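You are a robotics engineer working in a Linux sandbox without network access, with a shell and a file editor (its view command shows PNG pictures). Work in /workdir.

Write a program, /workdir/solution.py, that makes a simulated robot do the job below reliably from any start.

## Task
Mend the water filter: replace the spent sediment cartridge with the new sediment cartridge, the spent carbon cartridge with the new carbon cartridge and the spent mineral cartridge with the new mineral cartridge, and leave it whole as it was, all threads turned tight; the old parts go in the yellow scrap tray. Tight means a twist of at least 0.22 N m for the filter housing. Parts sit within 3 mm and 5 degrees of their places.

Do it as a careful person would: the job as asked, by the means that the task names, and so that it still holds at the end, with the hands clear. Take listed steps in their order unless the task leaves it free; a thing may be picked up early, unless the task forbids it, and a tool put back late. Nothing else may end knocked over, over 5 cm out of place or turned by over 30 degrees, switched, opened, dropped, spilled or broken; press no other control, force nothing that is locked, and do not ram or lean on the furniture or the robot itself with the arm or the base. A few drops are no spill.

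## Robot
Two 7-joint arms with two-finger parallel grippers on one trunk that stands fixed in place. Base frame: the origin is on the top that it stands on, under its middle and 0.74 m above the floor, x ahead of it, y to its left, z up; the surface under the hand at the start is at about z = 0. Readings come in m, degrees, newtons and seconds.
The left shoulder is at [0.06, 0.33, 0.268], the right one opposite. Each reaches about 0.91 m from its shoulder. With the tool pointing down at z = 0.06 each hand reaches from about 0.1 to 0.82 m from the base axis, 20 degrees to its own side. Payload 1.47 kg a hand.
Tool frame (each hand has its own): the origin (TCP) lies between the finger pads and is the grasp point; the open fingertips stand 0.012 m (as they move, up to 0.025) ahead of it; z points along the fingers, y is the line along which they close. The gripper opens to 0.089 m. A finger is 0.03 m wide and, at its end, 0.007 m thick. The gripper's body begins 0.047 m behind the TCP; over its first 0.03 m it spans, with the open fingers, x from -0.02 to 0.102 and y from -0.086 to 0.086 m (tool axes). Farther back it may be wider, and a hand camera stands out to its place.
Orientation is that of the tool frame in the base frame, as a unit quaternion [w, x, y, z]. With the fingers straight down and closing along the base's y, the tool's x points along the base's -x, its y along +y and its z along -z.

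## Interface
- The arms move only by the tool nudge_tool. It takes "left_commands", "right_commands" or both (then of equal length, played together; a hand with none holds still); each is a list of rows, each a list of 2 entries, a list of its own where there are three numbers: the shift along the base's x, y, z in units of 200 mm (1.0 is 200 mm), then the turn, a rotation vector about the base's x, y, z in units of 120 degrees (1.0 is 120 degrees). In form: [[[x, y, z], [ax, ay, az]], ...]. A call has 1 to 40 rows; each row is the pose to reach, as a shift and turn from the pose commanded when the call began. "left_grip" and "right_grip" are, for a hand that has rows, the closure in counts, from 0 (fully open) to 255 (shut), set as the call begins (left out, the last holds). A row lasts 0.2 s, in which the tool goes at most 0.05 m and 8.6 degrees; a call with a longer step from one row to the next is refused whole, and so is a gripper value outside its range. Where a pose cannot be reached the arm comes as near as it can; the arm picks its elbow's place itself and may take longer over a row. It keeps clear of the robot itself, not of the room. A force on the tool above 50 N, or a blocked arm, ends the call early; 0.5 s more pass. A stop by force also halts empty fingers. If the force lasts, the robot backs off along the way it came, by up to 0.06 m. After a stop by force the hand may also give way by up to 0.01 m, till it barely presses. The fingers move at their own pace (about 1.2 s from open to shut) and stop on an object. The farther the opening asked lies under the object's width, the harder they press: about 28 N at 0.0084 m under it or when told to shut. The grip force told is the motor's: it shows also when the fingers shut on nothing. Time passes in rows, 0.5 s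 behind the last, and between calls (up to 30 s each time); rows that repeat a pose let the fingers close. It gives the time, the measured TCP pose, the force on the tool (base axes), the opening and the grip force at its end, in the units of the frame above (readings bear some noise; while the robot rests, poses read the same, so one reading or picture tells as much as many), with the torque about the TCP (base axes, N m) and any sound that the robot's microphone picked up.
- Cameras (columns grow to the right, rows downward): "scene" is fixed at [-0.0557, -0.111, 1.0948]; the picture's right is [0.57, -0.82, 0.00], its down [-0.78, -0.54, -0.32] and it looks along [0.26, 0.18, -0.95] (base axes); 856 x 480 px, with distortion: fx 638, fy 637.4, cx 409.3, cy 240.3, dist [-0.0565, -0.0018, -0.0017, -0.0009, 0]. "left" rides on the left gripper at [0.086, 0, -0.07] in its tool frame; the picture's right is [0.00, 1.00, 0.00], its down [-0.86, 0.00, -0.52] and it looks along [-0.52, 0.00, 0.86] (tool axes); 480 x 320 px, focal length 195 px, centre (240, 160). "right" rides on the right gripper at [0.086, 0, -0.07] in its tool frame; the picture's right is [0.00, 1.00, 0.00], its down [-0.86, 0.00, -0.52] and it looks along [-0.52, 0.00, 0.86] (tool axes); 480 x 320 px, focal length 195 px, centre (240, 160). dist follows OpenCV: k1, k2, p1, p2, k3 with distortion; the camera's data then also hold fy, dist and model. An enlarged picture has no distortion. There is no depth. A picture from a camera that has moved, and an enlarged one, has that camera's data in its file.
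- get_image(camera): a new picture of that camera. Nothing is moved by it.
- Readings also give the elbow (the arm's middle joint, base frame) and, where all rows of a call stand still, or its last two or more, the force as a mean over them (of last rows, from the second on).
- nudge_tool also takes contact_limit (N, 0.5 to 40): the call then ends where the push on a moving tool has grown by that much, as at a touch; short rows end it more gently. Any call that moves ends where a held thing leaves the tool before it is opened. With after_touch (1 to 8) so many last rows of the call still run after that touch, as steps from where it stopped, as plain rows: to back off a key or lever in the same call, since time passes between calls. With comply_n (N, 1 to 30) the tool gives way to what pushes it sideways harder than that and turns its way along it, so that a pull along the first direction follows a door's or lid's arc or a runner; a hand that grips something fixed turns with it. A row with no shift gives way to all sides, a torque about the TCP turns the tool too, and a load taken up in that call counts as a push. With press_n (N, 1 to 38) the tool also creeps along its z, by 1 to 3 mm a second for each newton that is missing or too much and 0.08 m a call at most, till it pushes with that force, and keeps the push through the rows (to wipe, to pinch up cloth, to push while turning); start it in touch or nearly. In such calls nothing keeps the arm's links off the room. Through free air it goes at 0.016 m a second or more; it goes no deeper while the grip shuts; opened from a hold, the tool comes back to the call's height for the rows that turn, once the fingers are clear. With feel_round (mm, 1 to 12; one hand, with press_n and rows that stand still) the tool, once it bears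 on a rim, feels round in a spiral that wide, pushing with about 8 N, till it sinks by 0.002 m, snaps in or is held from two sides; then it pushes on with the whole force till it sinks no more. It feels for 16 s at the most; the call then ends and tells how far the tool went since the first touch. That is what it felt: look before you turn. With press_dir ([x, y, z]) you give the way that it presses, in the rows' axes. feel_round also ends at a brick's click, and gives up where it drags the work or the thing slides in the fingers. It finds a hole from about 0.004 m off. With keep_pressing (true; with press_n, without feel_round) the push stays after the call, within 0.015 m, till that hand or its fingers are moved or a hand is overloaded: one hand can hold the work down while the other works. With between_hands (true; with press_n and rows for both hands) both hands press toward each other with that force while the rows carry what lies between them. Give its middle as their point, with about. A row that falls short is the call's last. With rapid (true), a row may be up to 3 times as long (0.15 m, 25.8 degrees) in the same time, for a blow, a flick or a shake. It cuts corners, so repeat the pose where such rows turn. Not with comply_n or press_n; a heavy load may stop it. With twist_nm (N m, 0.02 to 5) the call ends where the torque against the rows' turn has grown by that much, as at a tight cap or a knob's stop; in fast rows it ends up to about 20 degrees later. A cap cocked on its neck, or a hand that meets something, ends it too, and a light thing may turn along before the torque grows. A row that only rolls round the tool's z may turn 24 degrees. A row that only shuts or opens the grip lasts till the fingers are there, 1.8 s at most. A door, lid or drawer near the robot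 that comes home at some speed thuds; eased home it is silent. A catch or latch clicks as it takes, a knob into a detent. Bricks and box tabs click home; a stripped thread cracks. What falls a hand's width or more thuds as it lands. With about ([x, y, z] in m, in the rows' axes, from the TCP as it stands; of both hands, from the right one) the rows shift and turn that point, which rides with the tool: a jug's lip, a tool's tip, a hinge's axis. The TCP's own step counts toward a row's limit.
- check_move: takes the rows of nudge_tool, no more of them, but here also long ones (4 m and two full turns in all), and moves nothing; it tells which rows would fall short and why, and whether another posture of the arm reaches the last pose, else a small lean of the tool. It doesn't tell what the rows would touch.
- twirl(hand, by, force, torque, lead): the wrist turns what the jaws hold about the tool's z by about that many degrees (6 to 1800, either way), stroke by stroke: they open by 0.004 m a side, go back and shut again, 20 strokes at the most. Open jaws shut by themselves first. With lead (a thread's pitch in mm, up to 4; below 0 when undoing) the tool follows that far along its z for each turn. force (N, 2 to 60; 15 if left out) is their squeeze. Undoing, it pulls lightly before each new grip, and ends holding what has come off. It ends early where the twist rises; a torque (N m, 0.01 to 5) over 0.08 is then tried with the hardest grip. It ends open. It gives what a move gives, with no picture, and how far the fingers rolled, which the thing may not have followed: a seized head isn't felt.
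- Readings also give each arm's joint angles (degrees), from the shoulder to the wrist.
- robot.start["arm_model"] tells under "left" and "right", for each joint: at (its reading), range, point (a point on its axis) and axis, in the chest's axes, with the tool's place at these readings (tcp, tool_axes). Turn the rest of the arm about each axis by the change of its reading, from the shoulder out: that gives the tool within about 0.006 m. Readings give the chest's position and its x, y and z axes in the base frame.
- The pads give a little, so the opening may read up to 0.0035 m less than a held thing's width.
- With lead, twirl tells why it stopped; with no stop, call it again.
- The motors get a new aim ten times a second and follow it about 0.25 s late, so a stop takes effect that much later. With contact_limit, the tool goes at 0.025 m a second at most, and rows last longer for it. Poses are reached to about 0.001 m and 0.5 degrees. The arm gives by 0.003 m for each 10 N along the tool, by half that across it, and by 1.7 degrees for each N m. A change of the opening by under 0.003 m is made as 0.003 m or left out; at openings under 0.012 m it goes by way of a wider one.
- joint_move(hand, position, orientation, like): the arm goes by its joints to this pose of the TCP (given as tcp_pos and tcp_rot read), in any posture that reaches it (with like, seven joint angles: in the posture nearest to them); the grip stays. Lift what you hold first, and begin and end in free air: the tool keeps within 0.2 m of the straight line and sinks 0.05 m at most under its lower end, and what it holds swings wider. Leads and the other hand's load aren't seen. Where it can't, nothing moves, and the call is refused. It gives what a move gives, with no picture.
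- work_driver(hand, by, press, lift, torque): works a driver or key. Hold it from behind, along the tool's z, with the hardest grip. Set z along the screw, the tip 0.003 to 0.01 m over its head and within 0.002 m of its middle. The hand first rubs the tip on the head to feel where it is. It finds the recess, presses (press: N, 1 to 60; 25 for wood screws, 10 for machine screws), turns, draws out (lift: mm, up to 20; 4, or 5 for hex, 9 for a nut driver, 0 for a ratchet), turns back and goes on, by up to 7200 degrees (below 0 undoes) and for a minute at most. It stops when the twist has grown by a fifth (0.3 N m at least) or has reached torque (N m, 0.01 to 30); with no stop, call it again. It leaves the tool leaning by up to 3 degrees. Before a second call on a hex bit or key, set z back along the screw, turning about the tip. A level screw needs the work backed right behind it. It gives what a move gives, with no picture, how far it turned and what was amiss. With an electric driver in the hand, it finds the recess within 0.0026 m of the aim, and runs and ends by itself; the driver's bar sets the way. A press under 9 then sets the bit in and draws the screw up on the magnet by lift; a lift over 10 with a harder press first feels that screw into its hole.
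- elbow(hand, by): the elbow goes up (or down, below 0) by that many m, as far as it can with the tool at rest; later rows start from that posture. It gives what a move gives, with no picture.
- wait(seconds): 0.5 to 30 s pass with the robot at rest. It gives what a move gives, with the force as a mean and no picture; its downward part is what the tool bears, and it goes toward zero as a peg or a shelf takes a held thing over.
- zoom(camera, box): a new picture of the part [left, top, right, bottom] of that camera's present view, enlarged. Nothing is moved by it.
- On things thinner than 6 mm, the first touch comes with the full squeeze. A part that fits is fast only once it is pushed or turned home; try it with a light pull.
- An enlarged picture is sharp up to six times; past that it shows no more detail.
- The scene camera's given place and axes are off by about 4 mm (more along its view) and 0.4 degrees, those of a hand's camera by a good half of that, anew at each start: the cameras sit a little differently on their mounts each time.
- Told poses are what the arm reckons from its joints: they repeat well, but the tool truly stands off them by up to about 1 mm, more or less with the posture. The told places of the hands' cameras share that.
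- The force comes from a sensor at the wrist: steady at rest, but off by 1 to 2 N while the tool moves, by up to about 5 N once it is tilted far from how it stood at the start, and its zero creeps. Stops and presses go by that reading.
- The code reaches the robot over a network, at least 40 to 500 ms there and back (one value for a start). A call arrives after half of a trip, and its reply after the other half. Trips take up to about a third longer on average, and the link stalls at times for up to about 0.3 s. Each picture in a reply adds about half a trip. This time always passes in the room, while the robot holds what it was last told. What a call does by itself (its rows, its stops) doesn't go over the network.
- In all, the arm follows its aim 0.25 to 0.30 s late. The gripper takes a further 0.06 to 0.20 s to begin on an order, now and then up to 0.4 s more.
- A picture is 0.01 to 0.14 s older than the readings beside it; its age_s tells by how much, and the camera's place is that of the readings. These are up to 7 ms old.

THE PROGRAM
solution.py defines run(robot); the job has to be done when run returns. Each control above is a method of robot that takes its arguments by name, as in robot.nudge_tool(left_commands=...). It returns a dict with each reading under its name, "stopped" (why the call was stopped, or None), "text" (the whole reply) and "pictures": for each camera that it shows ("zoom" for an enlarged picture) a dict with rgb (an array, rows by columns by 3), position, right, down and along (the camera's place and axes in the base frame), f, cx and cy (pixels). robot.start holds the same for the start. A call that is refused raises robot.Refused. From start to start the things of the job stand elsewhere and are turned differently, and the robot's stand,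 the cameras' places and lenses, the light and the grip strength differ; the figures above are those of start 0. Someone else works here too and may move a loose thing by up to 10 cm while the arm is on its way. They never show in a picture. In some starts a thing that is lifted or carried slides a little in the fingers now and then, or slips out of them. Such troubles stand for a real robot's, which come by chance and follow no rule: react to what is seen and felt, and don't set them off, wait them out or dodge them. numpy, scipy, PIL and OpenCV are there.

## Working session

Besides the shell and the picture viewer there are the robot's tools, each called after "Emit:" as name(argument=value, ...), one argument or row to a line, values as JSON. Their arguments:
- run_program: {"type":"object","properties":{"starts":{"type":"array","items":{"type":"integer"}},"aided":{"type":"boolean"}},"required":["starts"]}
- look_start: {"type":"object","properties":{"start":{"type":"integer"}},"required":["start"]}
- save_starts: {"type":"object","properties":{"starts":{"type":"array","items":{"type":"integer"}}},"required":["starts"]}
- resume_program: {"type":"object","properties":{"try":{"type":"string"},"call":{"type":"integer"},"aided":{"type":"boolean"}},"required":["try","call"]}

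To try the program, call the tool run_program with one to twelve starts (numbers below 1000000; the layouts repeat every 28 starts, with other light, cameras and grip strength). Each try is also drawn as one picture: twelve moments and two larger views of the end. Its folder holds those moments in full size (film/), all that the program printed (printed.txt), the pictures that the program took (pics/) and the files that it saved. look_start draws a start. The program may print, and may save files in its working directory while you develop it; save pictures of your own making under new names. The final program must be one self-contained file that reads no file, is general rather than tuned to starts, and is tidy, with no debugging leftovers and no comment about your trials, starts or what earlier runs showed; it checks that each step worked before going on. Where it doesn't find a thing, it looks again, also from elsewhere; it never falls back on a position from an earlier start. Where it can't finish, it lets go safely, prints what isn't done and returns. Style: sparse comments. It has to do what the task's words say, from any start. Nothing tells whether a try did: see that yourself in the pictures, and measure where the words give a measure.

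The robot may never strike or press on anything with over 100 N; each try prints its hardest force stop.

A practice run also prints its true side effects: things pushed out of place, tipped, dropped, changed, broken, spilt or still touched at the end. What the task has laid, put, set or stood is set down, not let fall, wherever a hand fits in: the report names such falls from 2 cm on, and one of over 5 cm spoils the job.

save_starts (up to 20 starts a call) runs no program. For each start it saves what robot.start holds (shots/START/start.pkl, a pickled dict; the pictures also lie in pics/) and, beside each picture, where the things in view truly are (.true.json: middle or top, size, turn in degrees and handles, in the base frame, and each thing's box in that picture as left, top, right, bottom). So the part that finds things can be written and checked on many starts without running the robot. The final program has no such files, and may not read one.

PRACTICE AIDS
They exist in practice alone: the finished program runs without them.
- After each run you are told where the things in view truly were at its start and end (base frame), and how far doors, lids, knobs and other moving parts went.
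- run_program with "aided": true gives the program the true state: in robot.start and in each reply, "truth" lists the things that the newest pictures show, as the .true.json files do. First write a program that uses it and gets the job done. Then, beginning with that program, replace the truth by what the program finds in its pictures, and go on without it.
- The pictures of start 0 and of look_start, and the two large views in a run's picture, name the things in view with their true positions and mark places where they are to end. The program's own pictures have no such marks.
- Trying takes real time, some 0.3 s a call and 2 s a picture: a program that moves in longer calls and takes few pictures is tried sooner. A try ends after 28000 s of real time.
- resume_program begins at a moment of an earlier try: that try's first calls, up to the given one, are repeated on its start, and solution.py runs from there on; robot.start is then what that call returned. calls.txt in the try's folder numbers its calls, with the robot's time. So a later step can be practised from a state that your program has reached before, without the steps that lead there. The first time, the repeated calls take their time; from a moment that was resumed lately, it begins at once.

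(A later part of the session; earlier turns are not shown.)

```bash
cd /workdir && cat src/c_room.py src/d_see.py
```

```text
# ---------------------------------------------------------------- clearance

# An upright obstacle: in plan, all that lies within radius of the line from a to b.
Post = namedtuple("Post", "a b radius top")
MAST = [Post((0.0, 0.0), (-0.1, 0.0), 0.052, 0.12), Post((-0.02, 0.0), (-0.08, 0.0), 0.035, 1.0)]


def gripper_points(p, gap):
    s = gap / 2
    corner = [(0.015, s + 0.007, 0.022), (0.015, s + 0.015, 0.012), (0.015, s + 0.017, -0.022),
              (0.008, s + 0.033, -0.039), (0.008, s + 0.049, -0.054), (0.022, 0.05, -0.048),
              (0.022, 0.02, -0.048)]
    corner += [(x, y, z) for x, z in ((0.035, -0.12), (0.035, -0.16), (0.05, -0.22), (0.06, -0.28)) for y in (x / 3, x)]
    camera = [(0.075, -0.078), (0.1, -0.066), (0.113, -0.09), (0.055, -0.1), (-0.057, -0.082)]
    points = [(i * x, j * y, z) for x, y, z in corner for i in (-1, 1) for j in (-1, 1)]
    points += [(x, y, z) for x, z in camera for y in (-0.02, 0.0, 0.02)]
    return p.pos + turn_of(p).apply(points)


def beside(xy, post):
    a, line = np.asarray(post.a), np.subtract(post.b, post.a)
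    along = np.clip((xy - a) @ line / (line @ line + 1e-12), 0.0, 1.0)
    return np.linalg.norm(xy - a - along[..., None] * line, axis=-1) - post.radius


def clearance(points, posts):
    least = points[:, 2].min()
    for post in posts:
        side, above = beside(points[:, :2], post), points[:, 2] - post.top
        least = min(least, np.where(np.minimum(side, above) > 0, np.hypot(side, above), np.maximum(side, above)).min())
    return least

# ---------------------------------------------------------------- seeing

UP = np.array([0.0, 0.0, 1.0])
# How a cartridge's ribbed side differs from its top in the two hues and in brightness, and by how much that varies.
SIDE_SHADE, SIDE_SPREAD = (0.02, 0.05, -0.45), (0.08, 0.11, 0.45)


class Grid:
    """A patch of the table's plan; rows run along x and columns along y."""

    def __init__(self, low, high, step):
        self.low, self.step = np.array(low, float), step
        self.xy = np.stack(np.meshgrid(*(np.arange(a, b, step) for a, b in zip(low, high)), indexing="ij"), axis=-1)

    @classmethod
    def round(cls, xy, reach, step):
        return cls(np.subtract(xy, reach), np.add(xy, reach), step)

    def at(self, z):
        return np.dstack([self.xy, np.full(self.xy.shape[:2], z)])

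    def value(self, image, xy):
        return ndimage.map_coordinates(image, ((np.atleast_2d(xy) - self.low) / self.step).T, order=1, mode="nearest")

    def peaks(self, score, least):
        top = (score == ndimage.maximum_filter(score, int(0.03 / self.step))) & (score > least)
        return sorted(zip(score[top], self.xy[top]), key=lambda peak: -peak[0])


def mixes(*values):
    return np.array(list(product(*values)), float)


def hue(tones):
    return -np.diff(tones, axis=-1)


def slopes(tones):
    return cv2.Sobel(tones, -1, 0, 1, scale=0.125) + 1j * cv2.Sobel(tones, -1, 1, 0, scale=0.125)


def edge_field(tones, blur, soft):
    """Edges as complex numbers: the angle is twice the normal's, the size saturates at 1."""
    field = (slopes(cv2.GaussianBlur(tones, (0, 0), blur)) ** 2).mean(axis=2)
    return field / (np.abs(field) + soft ** 2)


class Lens:
    """What is learnt about a hand's camera: its offset along the tool's axes and the table's hue in it."""

    def __init__(self):
        self.offset, self.table, self.calibrated = np.zeros(3), None, False


class View:
    def __init__(self, picture, gap, lens, turn):
        self.rgb, self.gap, self.lens = picture["rgb"], gap, lens
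        self.place, self.turn = np.array(picture["position"], float), turn.as_matrix()
        self.axes = np.array([picture["right"], picture["down"], picture["along"]], float)
        self.f, self.centre = picture["f"], np.array([picture["cx"], picture["cy"]])
        self.tones = np.log(self.rgb.astype(np.float32) + 12.0)

    @property
    def eye(self):
        return self.place + self.turn @ self.lens.offset

    @cached_property
    def edges(self):
        field = edge_field(self.tones, 1.0, 0.025) if self.f < 250 else edge_field(self.tones, 1.6, 0.012)
        return np.dstack([field.real, field.imag]).astype(np.float32)

    @cached_property
    def smooth(self):
        return cv2.GaussianBlur(self.tones, (0, 0), 1.2 if self.f < 250 else 4.0)

    @cached_property
    def cover(self):
        """Per pixel: whether it shows the bare table, and whether it shows the yellow tray."""
        tones = self.smooth
        red, yellow = np.moveaxis(hue(tones) - self.lens.table, -1, 0)
        even = (tones[..., 1] > np.log(50.0)) & (np.abs(slopes(tones[..., 1])) < 0.05)
        bare = (np.abs(red) < 0.09) & (np.abs(yellow) < 0.13) & even
        return np.dstack([bare, (yellow > 0.35) & (red < 0.22)]).astype(np.float32)

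    def project(self, points):
        """Pixels of the points, and which of them are in the picture and clear of the fingers."""
        local = (points - self.eye) @ self.axes.T
        ray = local[..., :2] / np.maximum(local[..., 2:], 1e-3)
        uv = self.centre + self.f * ray - 0.5
        inside = np.all((uv > 1) & (uv < np.array(self.rgb.shape[1::-1]) - 2), axis=-1)
        free = (ray[..., 1] < 0.13) | ((np.abs(ray[..., 0]) < self.gap / 0.23) & (ray[..., 1] < 0.7))
        return uv.astype(np.float32), inside & free

    def sample(self, image, points):
        uv, seen = self.project(points)
        return cv2.remap(image, uv, None, cv2.INTER_LINEAR, borderMode=cv2.BORDER_REPLICATE), seen

    def trust(self, points):
        """How much this view counts at the points: most where it looks straight down."""
        sight = points - self.eye
        return (sight[..., 2] ** 2 / np.sum(sight ** 2, axis=-1)) ** 2


def table_hue(views):
    points = Grid((0.05, -0.45), (0.5, 0.35), 0.01).at(0.0)
    return np.median(np.concatenate([hue(t[seen]) for t, seen in (v.sample(v.tones, points) for v in views)]), axis=0)


def cover_votes(views, points):
    total = weight = 0.0
    for view in views:
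        cover, seen = view.sample(view.cover, points)
        trust = (seen * view.trust(points))[..., None]
        total, weight = total + trust * cover, weight + trust
    return np.moveaxis(total / (weight + 0.03), -1, 0)


def find_tray(views, grid):
    """The tray's middle and the bearing of its long side."""
    bare, yellow = cover_votes(views, grid.at(TRAY_RIM / 2))
    span = np.arange(-int(0.14 / grid.step), int(0.14 / grid.step) + 1) * grid.step
    offsets = span[:, None] + 1j * span
    angles, scores = np.arange(0.0, 180.0, 2.0), []
    for angle in angles:
        local = offsets * np.exp(-1j * np.radians(angle))
        inside = np.minimum(TRAY_HALF[0] - np.abs(local.real), TRAY_HALF[1] - np.abs(local.imag))
        kernel = np.clip(inside / grid.step + 0.5, 0.0, 1.0)
        scores.append(cv2.filter2D(yellow - bare, -1, kernel / kernel.sum(), borderType=cv2.BORDER_CONSTANT))
    near = np.maximum(np.array(scores) - np.max(scores) + 0.02, 0.0)
    middle = np.tensordot(near.sum(axis=0), grid.xy, 2) / near.sum()
    return middle, np.angle(near.sum(axis=(1, 2)) @ np.exp(2j * np.radians(angles)), deg=True) / 2


def tray_cover(views, middle, angle):
    """The shares of a tray's place that show bare table and that show yellow."""
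    local = Grid(np.negative(TRAY_HALF), TRAY_HALF, 0.004).xy
    points = middle + local @ [heading(angle), heading(angle + 90.0)]
    return cover_votes(views, np.dstack([points, np.full(points.shape[:2], TRAY_RIM / 2)])).mean(axis=(1, 2))


def ring_response(field, radius):
    span = np.arange(-int(radius + 3), int(radius + 3) + 1)
    place = span[:, None] + 1j * span
    kernel = np.exp(-0.5 * ((np.abs(place) - radius) / 0.6) ** 2)
    kernel = kernel / kernel.sum() * np.exp(2j * np.angle(place))
    return sum(cv2.filter2D(part(field).astype(np.float32), -1, part(kernel).astype(np.float32))
               for part in (np.real, np.imag))


def outline(eye, centres, axes, shape):
    """Points on the edges of parts as the eye sees them, the edges' ways there, and which of them show."""
    feet, axes = (centres - shape.height / 2 * axes)[:, None], axes[:, None]
    along = np.sum((eye - feet) * axes, axis=-1, keepdims=True)
    out = eye - feet - along * axes
    far = np.linalg.norm(out, axis=-1, keepdims=True) + 1e-9
    out, across = out / far, np.cross(axes, out / far)
    points, ways, shown = [], [], []
    for (low, high, radius), sign in product(shape.sides, (-1.0, 1.0)):
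        graze = np.arccos(np.minimum(radius / far, 1.0))
        levels = np.arange(low + 0.004, high, 0.008)[:, None]
        points.append(feet + levels * axes + radius * (np.cos(graze) * out + sign * np.sin(graze) * across))
        ways.append(np.broadcast_to(axes, points[-1].shape))
        shown.append(np.ones(points[-1].shape[:2], bool))
    angle = np.radians(np.arange(0.0, 360.0, 22.5))[:, None]
    for level, radius, facing in shape.hoops:
        points.append(feet + level * axes + radius * (np.cos(angle) * out + np.sin(angle) * across))
        ways.append(np.cos(angle) * across - np.sin(angle) * out)
        near = (far * np.cos(angle) > radius) & (radius > shape.radius / 2)
        shown.append((near | (facing * (along - level) >= 0.0))[..., 0])
    return [np.concatenate(each, axis=1) for each in (points, ways, shown)]


def edge_match(view, points, ways):
    """How well the picture's edges run along the ways at the points, and which points it shows."""
    field, seen = view.sample(view.edges, points)
    step = view.project(points + 0.002 * ways)[0] - view.project(points)[0]
    twice = 2 * np.arctan2(step[..., 0], -step[..., 1])
    return field[..., 1] * np.sin(twice) - field[..., 0] * np.cos(twice), seen


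def outline_score(views, centres, axes, shape):
    total = weight = 0.0
    for view in views:
        points, ways, shown = outline(view.eye, centres, axes, shape)
        match, seen = edge_match(view, points, ways)
        trust = seen * shown * view.trust(centres)[:, None]
        total, weight = total + (trust * match).mean(axis=1), weight + trust.mean(axis=1)
    return total / (weight + 0.12)


def top_face(views, xy, z):
    """The colour of a round top, and how uneven it is."""
    ring = np.array([[[*(xy + r * heading(a)), z] for a in range(0, 360, 20)] for r in (0.012, 0.016)])
    best = sorted((v for v in views if v.project(ring)[1].all()), key=lambda v: -v.trust(ring).mean())[:4]
    if not best:
        return np.ones(3), 1.0
    tones = np.array([v.sample(v.tones, ring)[0].reshape(-1, 3) for v in best])
    return np.exp(np.median(tones, axis=(0, 1))), np.median(tones.std(axis=1).mean(axis=1))


def find_upright(views, grid, shape, foot):
    """Scores, places and top colours of what stands at this level in this shape, best first."""
    top = foot + shape.height
    points, total, weight = grid.at(top), np.zeros(grid.xy.shape[:2]), 0.0
    for view in views:
        tones, seen = view.sample(view.tones, points)
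        field = edge_field(tones, 0.6, 0.02)
        trust = view.trust(points) * ndimage.minimum_filter(seen, int(1.6 * shape.radius / grid.step), mode="nearest")
        total += trust * np.mean([ring_response(field, r / grid.step) for r in shape.rings], axis=0)
        weight += trust
    found = []
    for rings, xy in grid.peaks(total / (weight + 0.15), 0.25)[:30]:
        middle = np.array([[*xy, top - shape.height / 2]])
        colour, uneven = top_face(views, xy, top)
        found.append((rings + outline_score(views, middle, UP[None], shape)[0] - 2 * uneven, xy, colour))
    return sorted(found, key=lambda f: -f[0])


def fit_top(view, xy, z, shape, reach=0.012):
    """Score and exact place of a round top in an enlarged picture."""
    grid = Grid.round(xy, shape.radius + reach + 0.004, 0.0005)
    tones, seen = view.sample(view.tones, grid.at(z))
    field = edge_field(tones, 1.2, 0.015) * seen
    score = cv2.GaussianBlur(np.mean([ring_response(field, r / grid.step) for r in shape.rings], axis=0), (0, 0), 1.0)
    score[np.linalg.norm(grid.xy - xy, axis=-1) > reach] = 0.0
    near = np.maximum(score - 0.85 * score.max(), 1e-12)
    return score.max(), np.tensordot(near, grid.xy, 2) / near.sum()


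def stage_of(colour):
    red, green, blue = colour
    if blue > 1.25 * red:
        return "mineral"
    if blue < 0.62 * red:
        return None
    return "carbon" if green < 88 else "sediment"


def top_height(view, p, shape):
    """Height over the tool of the top of what the fingers hold, by its far rim and its hole."""
    out = np.array([[*heading(a), 0.0] for a in np.arange(0.0, 360.0, 7.5)])
    heights = np.arange(-0.022, 0.03, 0.0005)
    tops = (p.pos + heights[:, None] * UP)[:, None]
    arcs = (out[out[:, :2] @ heading(p.yaw) > 0.3], out)
    score = np.mean([edge_match(view, tops + r * arc, np.cross(UP, arc))[0].mean(axis=1)
                     for r, arc in zip(shape.rings, arcs)], axis=0)
    near = np.maximum(score - 0.9 * score.max(), 1e-12)
    return near @ heights / near.sum()


def fit_hold(view, p, shape, hold):
    """The hold that the picture shows, where it plainly differs from the expected one."""
    changes = mixes(range(-39, 40, 3), np.arange(-0.01, 0.042, 0.002), np.arange(-0.02, 0.021, 0.002))
    pitch, rise, offset = np.array(hold)[:, None, None] + changes.T[..., None]
    lean, ahead = np.radians(p.pitch - pitch), np.append(heading(p.yaw), 0.0)
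    axes, out = np.sin(lean) * ahead + np.cos(lean) * UP, np.cos(lean) * ahead - np.sin(lean) * UP
    scores = outline_score([view], p.pos - (rise - shape.height / 2) * axes - offset * out, axes, shape)
    slight = np.all(np.abs(changes) < [8.0, 0.013, 0.011], axis=1)
    if scores.max() < max(0.3, scores[slight].max() + 0.06):
        return hold
    return Hold(*(hold + changes[scores.argmax()]))


def collar_blueness(views, xy):
    hues = []
    for view in views:
        facing = angle_of(view.eye[:2] - xy)
        points = np.array([[[*(xy + 0.033 * heading(facing + a)), DECK + 0.01] for a in range(-60, 61, 15)]])
        tones, seen = view.sample(view.tones, points)
        if 0.06 < dist(view.eye[:2], xy) < 0.45:
            hues += list(tones[seen, 2] - tones[seen, 0])
    return np.mean(hues) if hues else 0.0


def find_seats(views, grid):
    """The three capped housings in their row, the one in the blue collar last."""
    caps = [xy for score, xy, _ in find_upright(views, grid, HOUSING, DECK)[:7] if score > 0.4]
    for first, middle, last in permutations(caps, 3):
        if abs(dist(first, last) - 2 * SEAT_SPACING) < 0.012 and dist((first + last) / 2, middle) < 0.008:
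            return [first, middle, last][::1 if collar_blueness(views, last) > collar_blueness(views, first) else -1]
    return None


def lying_axes(yaws, slopes=0.0):
    yaws, slopes = np.broadcast_arrays(np.radians(yaws), np.radians(slopes))
    return np.column_stack([np.cos(yaws) * np.cos(slopes), np.sin(yaws) * np.cos(slopes), np.sin(slopes)])


def lean_of(axis):
    return np.degrees(np.arccos(axis[2]))


def tint_score(views, centres, axes, shape, colour):
    """How much more of this colour the views show inside the parts' outlines than just outside."""
    inner = list(product(np.linspace(-0.042, 0.042, 6), (-0.55, 0.55)))
    outer = list(product(np.linspace(-0.04, 0.04, 4), (-1.35, 1.35))) + list(product((-0.064, 0.064), (-0.4, 0.4)))
    along, aside = np.array(inner + outer).T[..., None]
    total = weight = 0.0
    for view in views:
        across = np.cross(axes, centres - view.eye)
        across *= shape.radius / np.linalg.norm(across, axis=1, keepdims=True)
        tones, seen = view.sample(view.smooth, centres[:, None] + along * axes[:, None] + aside * across[:, None])
        shade = tones - np.log(colour)
        off = np.dstack([hue(shade), shade.mean(axis=2)]) - SIDE_SHADE
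        like = np.exp(-0.5 * np.sum((off / SIDE_SPREAD) ** 2, axis=2))
        trust = seen.all(axis=1) * view.trust(centres)
        total += trust * (like[:, :len(inner)].mean(axis=1) - 0.7 * like[:, len(inner):].mean(axis=1))
        weight += trust
    return total / (weight + 0.12)


def lying_score(views, centres, axes, shape, colour):
    score = outline_score(views, centres, axes, shape)
    if shape is HOUSING or colour is None:
        return score
    return 0.6 * score + 0.4 * tint_score(views, centres, axes, shape, colour)


def fit_lying(views, earlier, centre, axis, shape, colour):
    """Score, middle and axis of the lying part that fits best near this one and is not in the earlier views."""
    shifts = mixes(*[np.arange(-0.03, 0.031, 0.006)] * 2, (-0.012, 0.0, 0.012, 0.024), range(-45, 46, 15))
    starts, slanted = centre + shifts[:, :3], lying_axes(angle_of(axis), 90.0 - lean_of(axis) + shifts[:, 3])
    best = lying_score(views, starts, slanted, shape, colour).argmax()
    chance, fits = np.random.default_rng(0), []
    for (middle, top), sign in product(((centre, axis), (starts[best], slanted[best])), (1.0, -1.0)):
        state = np.array([*middle, angle_of(sign * top), 90.0 - lean_of(sign * top)])
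        for k in range(14):
            trials = state + 0.86 ** k * chance.normal(size=(120, 5)) * [0.003, 0.003, 0.004, 3.0, 4.0]
            trials[0] = state
            scores = lying_score(views, trials[:, :3], lying_axes(trials[:, 3], trials[:, 4]), shape, colour)
            state = trials[scores.argmax()]
        fits.append((scores.max(), state[:3], lying_axes([state[3]], state[4])[0]))
    score, centre, axis = max(fits, key=lambda fit: fit[0])
    return score - 0.7 * max(0.0, lying_score(earlier, centre[None], axis[None], shape, colour)[0]), centre, axis


def find_lying(views, earlier, places, shape, colour):
    """Scores, middles and axes of what lies or leans at the places and did not in the earlier views."""
    places, yaws = places + shape.radius * UP, np.arange(0.0, 180.0, 10.0)
    scores = np.zeros((len(yaws), len(places)))
    for row, axis in zip(scores, lying_axes(yaws)):
        # The table shows through the middle of a housing, but not through its ends.
        body = places + np.outer((-1.0, 0.0, 1.0), (shape.height / 2 - 0.008) * axis)[:, None]
        likely = np.flatnonzero(cover_votes(views, body)[0].min(axis=0) < 0.7)
        for batch in (likely[i:i + 4000] for i in range(0, len(likely), 4000)):
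            row[batch] = lying_score(views, places[batch], np.tile(axis, (len(batch), 1)), shape, colour)
    best = np.argsort(-scores.max(axis=0))[:1000]
    centres, axes = places[best], lying_axes(yaws[scores.argmax(axis=0)[best]])
    fresh = scores.max(axis=0)[best] - lying_score(earlier, centres, axes, shape, colour)
    taken = []
    for i in np.argsort(-fresh):
        if len(taken) < 6 and all(dist(centres[i], centres[other]) > 0.025 for other in taken):
            taken.append(i)
    return [fit_lying(views, earlier, centres[i], axes[i], shape, colour) for i in taken]


def find_hanging(views, earlier, seat):
    """Score, middle and axis of a housing that hangs askew on the cartridge on this seat."""
    yaws, slopes, sags, spans = mixes(range(0, 360, 6), range(45, 80, 4), (12, 16, 20), (0.05, 0.056)).T
    top, axes = np.append(seat, DECK + CARTRIDGE.height), lying_axes(yaws, slopes)
    centres = top + spans[:, None] * lying_axes(yaws, slopes - sags)
    best = outline_score(views, centres, axes, HOUSING).argmax()
    score, centre, axis = fit_lying(views, earlier, centres[best], axes[best], HOUSING, None)
    axis = axis * np.sign(axis[2])
    return score if dist(centre - 0.05 * axis, top) < 0.025 else 0.0, centre, axis


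def unlike(colour, part):
    if part.shape is HOUSING or part.colour is None:
        return 0.0
    ratio = np.log(colour / part.colour)
    return max(0.0, np.linalg.norm(hue(ratio)) - 0.15) + 0.5 * max(0.0, abs(ratio.mean()) - 0.5)
```

```bash
cd /workdir && sed -n 1,400p src/e_job.py
```

```text
# ---------------------------------------------------------------- the job

# axis runs from foot to top of a part that lies, and is None where it stands.
Goal = namedtuple("Goal", "kind xy foot cost axis", defaults=(0.0, None))
TABLE_AREA = ((-0.06, -0.8), (0.68, 0.62))
STATIONS = ((0.30, 0.33, 90, 270), (0.32, 0.06, 60, 210))
SPARE_STATIONS = ((0.48, 0.18, 100, 230), (0.22, 0.14, 130, 200))
TOP_BOX, HELD_BOX = [150, 90, 330, 230], [150, 165, 330, 305]
LOOK_DROP = 0.078
CARRY_FOOT = 0.2
LOWEST_GRASP = 0.0305
THREAD_RISE, THREAD_TURN, THREAD_Z = 0.006, 670.0, 0.145
SNUG, TIGHT = 0.27, 0.34


class Failed(Exception):
    pass


class Lost(Exception):
    """The part is not where it should be, or no longer in the fingers."""


class Part:
    def __init__(self, name, shape, xy, foot, colour=None):
        self.name, self.shape, self.xy, self.foot, self.colour = name, shape, np.array(xy), foot, colour
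        self.axis, self.cramped = None, False
        self.threaded = self.tight = self.seated = self.missing = False

    @property
    def top(self):
        if self.axis is None:
            return self.foot + self.shape.height
        return self.foot + 2 * self.shape.radius + abs(self.axis[2]) * self.shape.height / 2

    @property
    def wide(self):
        return 2 * self.shape.radius + (0.01 if self.cramped else 0.022)

    def post(self):
        half = 0.0 if self.axis is None else self.axis[:2] * (self.shape.height / 2 - 0.01)
        return Post(self.xy - half, self.xy + half, self.shape.radius, self.top)

    def stands_on(self, seat):
        return self.axis is None and dist(self.xy, seat) < 0.007


def spine(xy, axis):
    return xy + np.outer((-0.04, 0.0, 0.04), axis[:2])


def tool_poses(hand, shape, hold, goal):
    """The poses of the tool at which a part that is held so is at the goal."""
    if goal.axis is None:
        centre = np.append(goal.xy, goal.foot + shape.height / 2)
        turns = [(hand.aim(goal.xy, 0.0, twist).yaw, 0.0) for twist in range(75, 301, 15)]
    else:
        centre = np.append(goal.xy, goal.foot + shape.radius)
        turns = [(hand.usable_yaw(goal.xy, angle_of(sign * goal.axis)), sign * lean_of(goal.axis)) for sign in (1, -1)]
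    arm = [hold.offset, 0.0, hold.rise - shape.height / 2]
    return [Pose(centre + Rotation.from_euler("ZY", [yaw, lean], degrees=True).apply(arm), yaw, hold.pitch + lean)
            for yaw, lean in turns if -50.0 < hold.pitch + lean < 67.0]


def lying_hold(shape, axis, sign, pitch, inset):
    """The hold on a lying part, with the hand's camera toward its foot (sign 1) or its top (sign -1)."""
    return Hold(pitch - sign * lean_of(axis), shape.height - inset, -sign * (LOWEST_GRASP - shape.radius))


class Job:
    def __init__(self, robot):
        self.robot = robot
        self.left, self.right = self.hands = Hand(robot, "left"), Hand(robot, "right")
        self.hand = self.held = None
        self.parts, self.views, self.barred, self.blocked, self.shoved = [], [], [], [], []

    # ------------------------------------------------------------ the room

    def use(self, hand):
        for other in self.hands:
            if other is not hand:
                other.rest()
        self.hand = hand

    def look_round(self, hand, stations):
        self.use(hand)
        views = []
        for x, y, first, second in stations:
            if hand.travel(pose(x, y * hand.side, 0.37, first * hand.side)):
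                views.append(hand.look())
                hand.roll(second * hand.side, None)
                views.append(hand.look())
        if views and hand.lens.table is None:
            hand.lens.table = table_hue(views)
        self.views += views

    def survey(self):
        for hand in reversed(self.hands):
            hand.move(at_height(hand.pose, 0.4))
        fine, self.map = Grid(*TABLE_AREA, 0.002), Grid(*TABLE_AREA, 0.005)
        for stations in (STATIONS, SPARE_STATIONS):
            for hand in self.hands:
                self.look_round(hand, stations)
            caps = find_upright(self.views, fine, HOUSING, DECK)[:4]
            calibrated = all([hand.lens.calibrated or self.calibrate(hand, caps) for hand in reversed(self.hands)])
            self.seats = find_seats(self.views, fine) if calibrated else None
            self.tray = find_tray(self.views, self.map)
            seen = {"the filter": self.seats is not None, "the tray": tray_cover(self.views, *self.tray)[1] > 0.5}
            unseen = [name for name in seen if not seen[name]]
            if not unseen:
                self.map_walls()
                new = self.find_new(fine)
                unseen = [f"the new {stage} cartridge" for stage in STAGES if stage not in new]
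            if not unseen:
                break
        else:
            raise Failed("cannot see " + ", ".join(unseen))
        self.new = [new[stage] for stage in STAGES]
        self.spent = [Part(f"spent {stage} cartridge", CARTRIDGE, xy, DECK) for stage, xy in zip(STAGES, self.seats)]
        self.housings = [Part(f"{stage} housing", HOUSING, xy, DECK) for stage, xy in zip(STAGES, self.seats)]
        for housing in self.housings:
            housing.threaded = True
        self.parts = self.housings + self.spent + self.new
        self.map_filter()
        self.map_clutter()

    def calibrate(self, hand, caps):
        """Two looks at a cap from opposite sides show how the camera sits on its mount."""
        self.use(hand)
        top = DECK + HOUSING.height
        for score, xy, _ in sorted(caps, key=lambda cap: hand.radius(cap[1]) - cap[0]):
            start = hand.aim(xy, top + LOOK_DROP, 90.0)
            if score < 0.25 or hand.radius(xy) > 0.62 or not hand.travel(start):
                continue
            first = fit_top(hand.look(TOP_BOX), xy, top, HOUSING, 0.022)
            hand.roll(start.yaw + 180.0 * hand.side, None)
            second = fit_top(hand.look(TOP_BOX), xy, top, HOUSING, 0.022)
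            if min(first[0], second[0]) > 0.4:
                hand.lens.offset = turn_of(start).inv().apply([*(second[1] - first[1]) / 2, 0.0])
                hand.lens.calibrated = True
                return True
        return False

    def find_new(self, grid):
        """The new cartridges by stage; what is doubtful from afar gets a look from near."""
        new = {}
        for score, xy, colour in find_upright(self.views, grid, CARTRIDGE, 0.0)[:7]:
            if score < 0.7 and len(new) < len(STAGES):
                closer = find_upright(self.views_over(xy), Grid.round(xy, 0.05, 0.002), CARTRIDGE, 0.0)
                score, xy, colour = closer[0] if closer else (score, xy, colour)
            stage = stage_of(colour)
            if score >= 0.7 and stage and stage not in new:
                new[stage] = Part(f"new {stage} cartridge", CARTRIDGE, xy, 0.0, colour)
        return new

    def map_walls(self):
        """Keeps hands and elbows within half a metre to the right of the filter and behind it, for fear of walls."""
        self.wall, behind = min(y for _, y in self.seats) - 0.51, self.seats[0][0] + 0.45
        self.fixed = MAST + [Post(hand.column, hand.column, 0.065, 0.4) for hand in self.hands]
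        self.fixed += [Post((-2.0, self.wall - 1.0), (2.0, self.wall - 1.0), 1.02, 2.0),
                       Post((behind + 1.0, -2.0), (behind + 1.0, 2.0), 1.02, 2.0)]
        self.right.side_room = max(0.02, self.right.column[1] - self.wall - 0.16)

    def map_filter(self):
        first, _, last = self.seats
        row = (last - first) / dist(last, first)
        back, tap = np.array([-row[1], row[0]]), last + 0.075 * row
        self.deck = Post(first - 0.015 * row, last + 0.055 * row, 0.062, DECK)
        self.filter = [self.deck, Post(tap + 0.03 * back, tap - 0.045 * back, 0.006, 0.177)]
        self.filter += [Post(seat, seat, 0.036, DECK + 0.015) for seat in self.seats]

    def map_clutter(self):
        explained = self.room_at(self.map.xy, self.posts()) < 0.03
        explained |= np.linalg.norm(self.map.xy - self.tray[0], axis=-1) < 0.11
        bare = cover_votes(self.views, self.map.at(0.0))[0]
        clutter = ndimage.binary_opening((bare < 0.3) & ~explained, iterations=2)
        inside, outside = (ndimage.distance_transform_edt(mask) * self.map.step for mask in (clutter, ~clutter))
        self.clutter_gap = self.left.clutter_gap = self.right.clutter_gap = partial(self.map.value, outside - inside)

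    def posts(self, *but):
        middle, angle = self.tray
        corners = [middle + i * TRAY_HALF[0] * heading(angle) + j * TRAY_HALF[1] * heading(angle + 90.0)
                   for i, j in ((1, 1), (1, -1), (-1, -1), (-1, 1))]
        rims = [Post(a, b, 0.004, TRAY_RIM) for a, b in zip(corners, corners[1:] + corners[:1])]
        parts = [part.post() for part in self.parts if part not in but and not part.missing]
        return self.fixed + self.filter + rims + parts

    @staticmethod
    def room_at(xy, posts):
        return np.min([beside(xy, post) for post in posts], axis=0)

    def free_room(self, xy, part):
        """How far the places are from all else; a lying part keeps room for the hand round it."""
        lying = [o.post()._replace(radius=0.1) for o in self.parts if o is not part and o.axis is not None]
        return np.minimum(self.room_at(xy, self.posts(part) + lying), self.clutter_gap(xy))

    def in_tray_axes(self, xy):
        middle, angle = self.tray
        return np.array([heading(angle), heading(angle + 90.0)]) @ (xy - middle)

    def tray_margin(self, xy):
        return np.min(TRAY_HALF - np.abs(self.in_tray_axes(xy)))

    def level(self, xy):
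        if self.tray_margin(xy) > 0.0:
            return TRAY_FLOOR
        return DECK if beside(xy, self.deck) < -0.005 else 0.0

    def scrapped(self, part):
        flat = part.axis is None or abs(part.axis[2]) < 0.2
        return flat and self.tray_margin(part.xy) > 0.015 and part.foot < 0.02

    # ------------------------------------------------------------ planning

    def unblocked(self, goals):
        return [goal for goal in goals if all(dist(goal.xy, xy) > 0.025 for xy in self.blocked)]

    def table_goals(self, part, near, radius):
        xy = self.map.xy[::4, ::4].reshape(-1, 2)
        xy = xy[(xy[:, 0] > 0.05) & (xy[:, 0] < 0.58) & (np.linalg.norm(xy - near, axis=1) < 0.6)]
        room = self.free_room(xy, part) - radius
        cramp = np.max([0.3 - np.linalg.norm(xy - hand.column, axis=1) for hand in self.hands], axis=0, initial=0.0)
        cost = 0.05 * (np.linalg.norm(xy - near, axis=1) + cramp) + 0.3 * np.maximum(0.075 - room, 0.0)
        goals = []
        for i in np.argsort(cost):
            if room[i] > 0.025 and self.tray_margin(xy[i]) < 0.0 and all(dist(xy[i], g.xy) > 0.05 for g in goals):
                goals.append(Goal("table", xy[i], 0.0, cost[i]))
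        return self.unblocked(goals)[:14]

    def tray_goals(self, part):
        """Six roomy spots, then spots to lay the part in, then whatever gaps are left."""
        middle, angle = self.tray
        along, across = lying_axes([angle, angle + 90.0])
        spots = [(a, b, 0.0, None) for a, b in product((-0.066, 0.0, 0.066), (-0.029, 0.029))]
        if part.axis is not None:
            spots += [(a, 0.0, 0.0, axis) for a, axis in product((-0.045, 0.045), (along, across, -along, -across))]
        spots += [(a, b, 0.05, None) for a, b in product(np.linspace(-0.078, 0.078, 9), np.linspace(-0.038, 0.038, 5))]
        others, goals = [other.post() for other in self.parts if other is not part], []
        for a, b, cost, axis in spots:
            xy = middle + (a * along + b * across)[:2]
            room = self.room_at(xy if axis is None else spine(xy, axis), others).min() - part.shape.radius
            if room > (0.004 if cost else 0.009):
                goals.append(Goal("tray", xy, TRAY_FLOOR, max(0.0, cost - min(room, 0.015)), axis))
        return sorted(self.unblocked(goals), key=lambda goal: goal.cost)[:14]

    def layovers(self, part):
        """Open places where the part can be laid so that a hand can then stand it up."""
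        shape, goals = part.shape, []
        stands = self.table_goals(part, part.xy, shape.radius)
        spots = self.table_goals(part, part.xy, shape.height / 2 - 0.015)
        axes = lying_axes(np.arange(0.0, 360.0, 30.0))
        for hand, pitch in product(self.hands, (45.0, 58.0)):
            hold = lying_hold(shape, axes[0], 1.0, pitch, 0.015)
            standing = self.best_place(hand, part, hold, stands)[0]
            for goal in (spot._replace(axis=axis) for spot in spots for axis in axes):
                goals.append(goal._replace(cost=-standing - self.best_place(hand, part, hold, [goal])[0]))
        return sorted((goal for goal in goals if goal.cost < np.inf), key=lambda goal: goal.cost)[:40]

    def rate(self, hand, part, p, foot, gap):
        """How good a pose is for taking or leaving the part; minus infinity if it will not do."""
        other = self.right if hand is self.left else self.left
        strain = max(hand.strain(p), hand.strain(raised(p, CARRY_FOOT - foot)))
        barred = any(abs(q.pitch - p.pitch) < 6.0 and abs(q.yaw - p.yaw) < 20.0 and dist(q.pos[:2], p.pos[:2]) < 0.02
                     for h, q in self.barred if h is hand)
        if barred or max(other.radius(p.pos), other.radius(wrist_of(p)) - 0.02) < 0.17 or strain == np.inf:
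            return -np.inf
        points = gripper_points(p, gap)
        covered = [o for o in self.parts if part.shape is HOUSING and o.stands_on(p.pos[:2])]
        shut = gripper_points(p, min(gap, 2 * part.shape.radius))[:8]
        room = clearance(np.vstack([points, shut]), self.posts(part, *covered))
        depth = 0.01 - self.clutter_gap(points[:, :2])
        risk = np.max(np.where(depth > 0.0, np.minimum(0.06 + 4.0 * depth, TALLEST) - points[:, 2], 0.0), initial=0.0)
        if room < 0.002 or (risk > 0.07 and part.axis is not None):
            return -np.inf
        twist = hand.side * (p.yaw - hand.bearing(p.pos))
        awkward = 3e-5 * abs(twist - 180.0) + 0.15 * max(0.0, 0.34 - other.radius(p.pos)) + 0.0004 * abs(p.pitch)
        return min(room, 0.02) - 0.15 * risk - strain - awkward

    def best_place(self, hand, part, hold, goals):
        """Score, pose and goal of the best way to have the part on one of the goals."""
        options = ((self.rate(hand, part, p, goal.foot, part.wide) - goal.cost, p, goal)
                   for goal in goals for p in tool_poses(hand, part.shape, hold, goal))
        return max(options, key=lambda option: option[0], default=(-np.inf, None, None))

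    def grasps(self, hand, part, xy):
        """Score, pose and hold of the ways to take the part at this place."""
        shape = part.shape
        if part.axis is None:
            pitches = (0.0,) if part.threaded else (0.0, -12.0, -22.0, 15.0)
            holds = [(Hold(pitch, shape.height - shape.depth, 0.0), None) for pitch in pitches]
        else:
            tops = (part.axis,) if shape is HOUSING else (part.axis, -part.axis)
            insets = (0.02, 0.055, 0.095) if shape is HOUSING else (0.02, 0.05)
            ways = [*product((1.0,), (45.0, 58.0), (0.015, 0.03)), *product((1.0, -1.0), (-25.0, 0.0, 22.0), insets)]
            holds = [(lying_hold(shape, top, *way), top) for top in tops for way in ways]
        for hold, axis in holds:
            score, p, _ = self.best_place(hand, part, hold, [Goal("table", xy, part.foot, 0.0, axis)])
            if score > -np.inf:
                yield score, p, hold

    def reachable(self, hand, p, foot):
        high = raised(p, CARRY_FOOT - foot)
        if hand.postures(high) and hand.reaches(p) and hand.reaches(high):
            return True
        self.barred.append((hand, p))
        return False

    def plan(self, part, goals):
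        """The hand, grasp and hold that bring the part to one of the goals, or None."""
        for _ in range(25 if goals else 0):
            plans = []
            for hand in self.hands:
                for score, grasp, hold in self.grasps(hand, part, part.xy):
                    more, place, goal = self.best_place(hand, part, hold, goals)
                    plans.append((score + more + 0.001 * hand.side, hand, grasp, hold, place, goal))
            score, hand, grasp, hold, place, goal = max(plans, key=lambda plan: plan[0], default=(-np.inf,) * 6)
            if score == -np.inf:
                break
            self.use(hand)
            if self.reachable(hand, grasp, part.foot) and self.reachable(hand, place, goal.foot):
                return hand, grasp, hold
        return None

    def choices(self, part, goals, near, sure):
        """Lists of goals, the most wanted first. Only a part whose hold is sure goes on a seat."""
        yield [goal for goal in goals() if sure or goal.kind != "seat"]
        yield self.table_goals(part, near, part.shape.radius)
        if part.axis is not None:
            yield self.layovers(part)

    # ------------------------------------------------------------ handling

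    def spot(self, hand, part):
        """Measures where the standing part under the hand is."""
        view = hand.look(TOP_BOX)
        score, xy = fit_top(view, part.xy, part.top, part.shape)
        if score < (0.42 if part.shape is HOUSING else 0.6):
            raise Lost(part)
        part.xy, part.colour = xy, top_face([view], xy, part.top)[0]

    def reach_round(self, hand, part, grasp):
        """Brings the open fingers round the part; False if the arm does not get over it."""
        if not hand.travel(at_height(grasp, max(HOVER, part.top + LOOK_DROP))):
            self.barred.append((hand, grasp))
            return False
        hand.move(at_height(grasp, part.top + LOOK_DROP if part.axis is None else HOVER), gap=part.wide)
        if part.axis is None:
            self.spot(hand, part)
            grasp = pose(*part.xy, grasp.pos[2], grasp.yaw, grasp.pitch)
            hand.move(at_height(grasp, part.top + 0.04))
        if hand.feel_down(grasp, 5.0) > 0.005:
            self.barred.append((hand, grasp))
            raise Lost(part)
        return True

    def check_hold(self, hand, part):
        if hand.slipped or not -0.014 < hand.gap - 2 * part.shape.radius < 0.004:
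            part.xy, self.held = hand.pose.pos[:2], None
            raise Lost(part)

    def carry(self, part, goals, near):
        """Takes the part to one of the goals, or else to a better place on the table."""
        sure = part.axis is None
        plan = next(filter(None, (self.plan(part, choice) for choice in self.choices(part, goals, near, sure))), None)
        if not plan:
            return self.make_room(part)
        hand, grasp, hold = plan
        if not self.reach_round(hand, part, at_height(grasp, THREAD_Z) if part.threaded else grasp):
            return
        if part.threaded:
            self.unscrew(hand, part)
        hand.grip(0.0)
        self.check_hold(hand, part)
        part.cramped = False
        self.held, high = part, grasp.pos[2] + CARRY_FOOT - min(part.foot, 0.09)
        first_top = top_height(hand.look(HELD_BOX), hand.pose, part.shape) if sure else np.nan
        for _ in range(10):
            hand.move(at_height(hand.pose, high), step=0.025)
            self.check_hold(hand, part)
            places = (self.best_place(hand, part, hold, choice) for choice in self.choices(part, goals, near, sure))
            _, place, goal = next((option for option in places if option[0] > -np.inf), (None,) * 3)
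            if place is None:
                break
            above = raised(place, CARRY_FOOT - goal.foot)
            arrived, high = hand.swing(above, above.pos[2] - CARRY_FOOT), above.pos[2]
            self.check_hold(hand, part)
            if not arrived:
                self.barred.append((hand, place))
                continue
            view = hand.look()
            shown = fit_hold(view, hand.pose, part.shape, hold) if sure else hold
            if shown != hold:
                hold, sure, first_top = shown, False, np.nan
                high += 0.02
            elif self.looks_free(view, goal):
                if self.set_down(hand, part, place, goal, first_top):
                    return self.release(hand, part, goal, sure)
                sure = sure and goal.kind != "seat"
        raise Failed(f"no place for the {part.name}")
```

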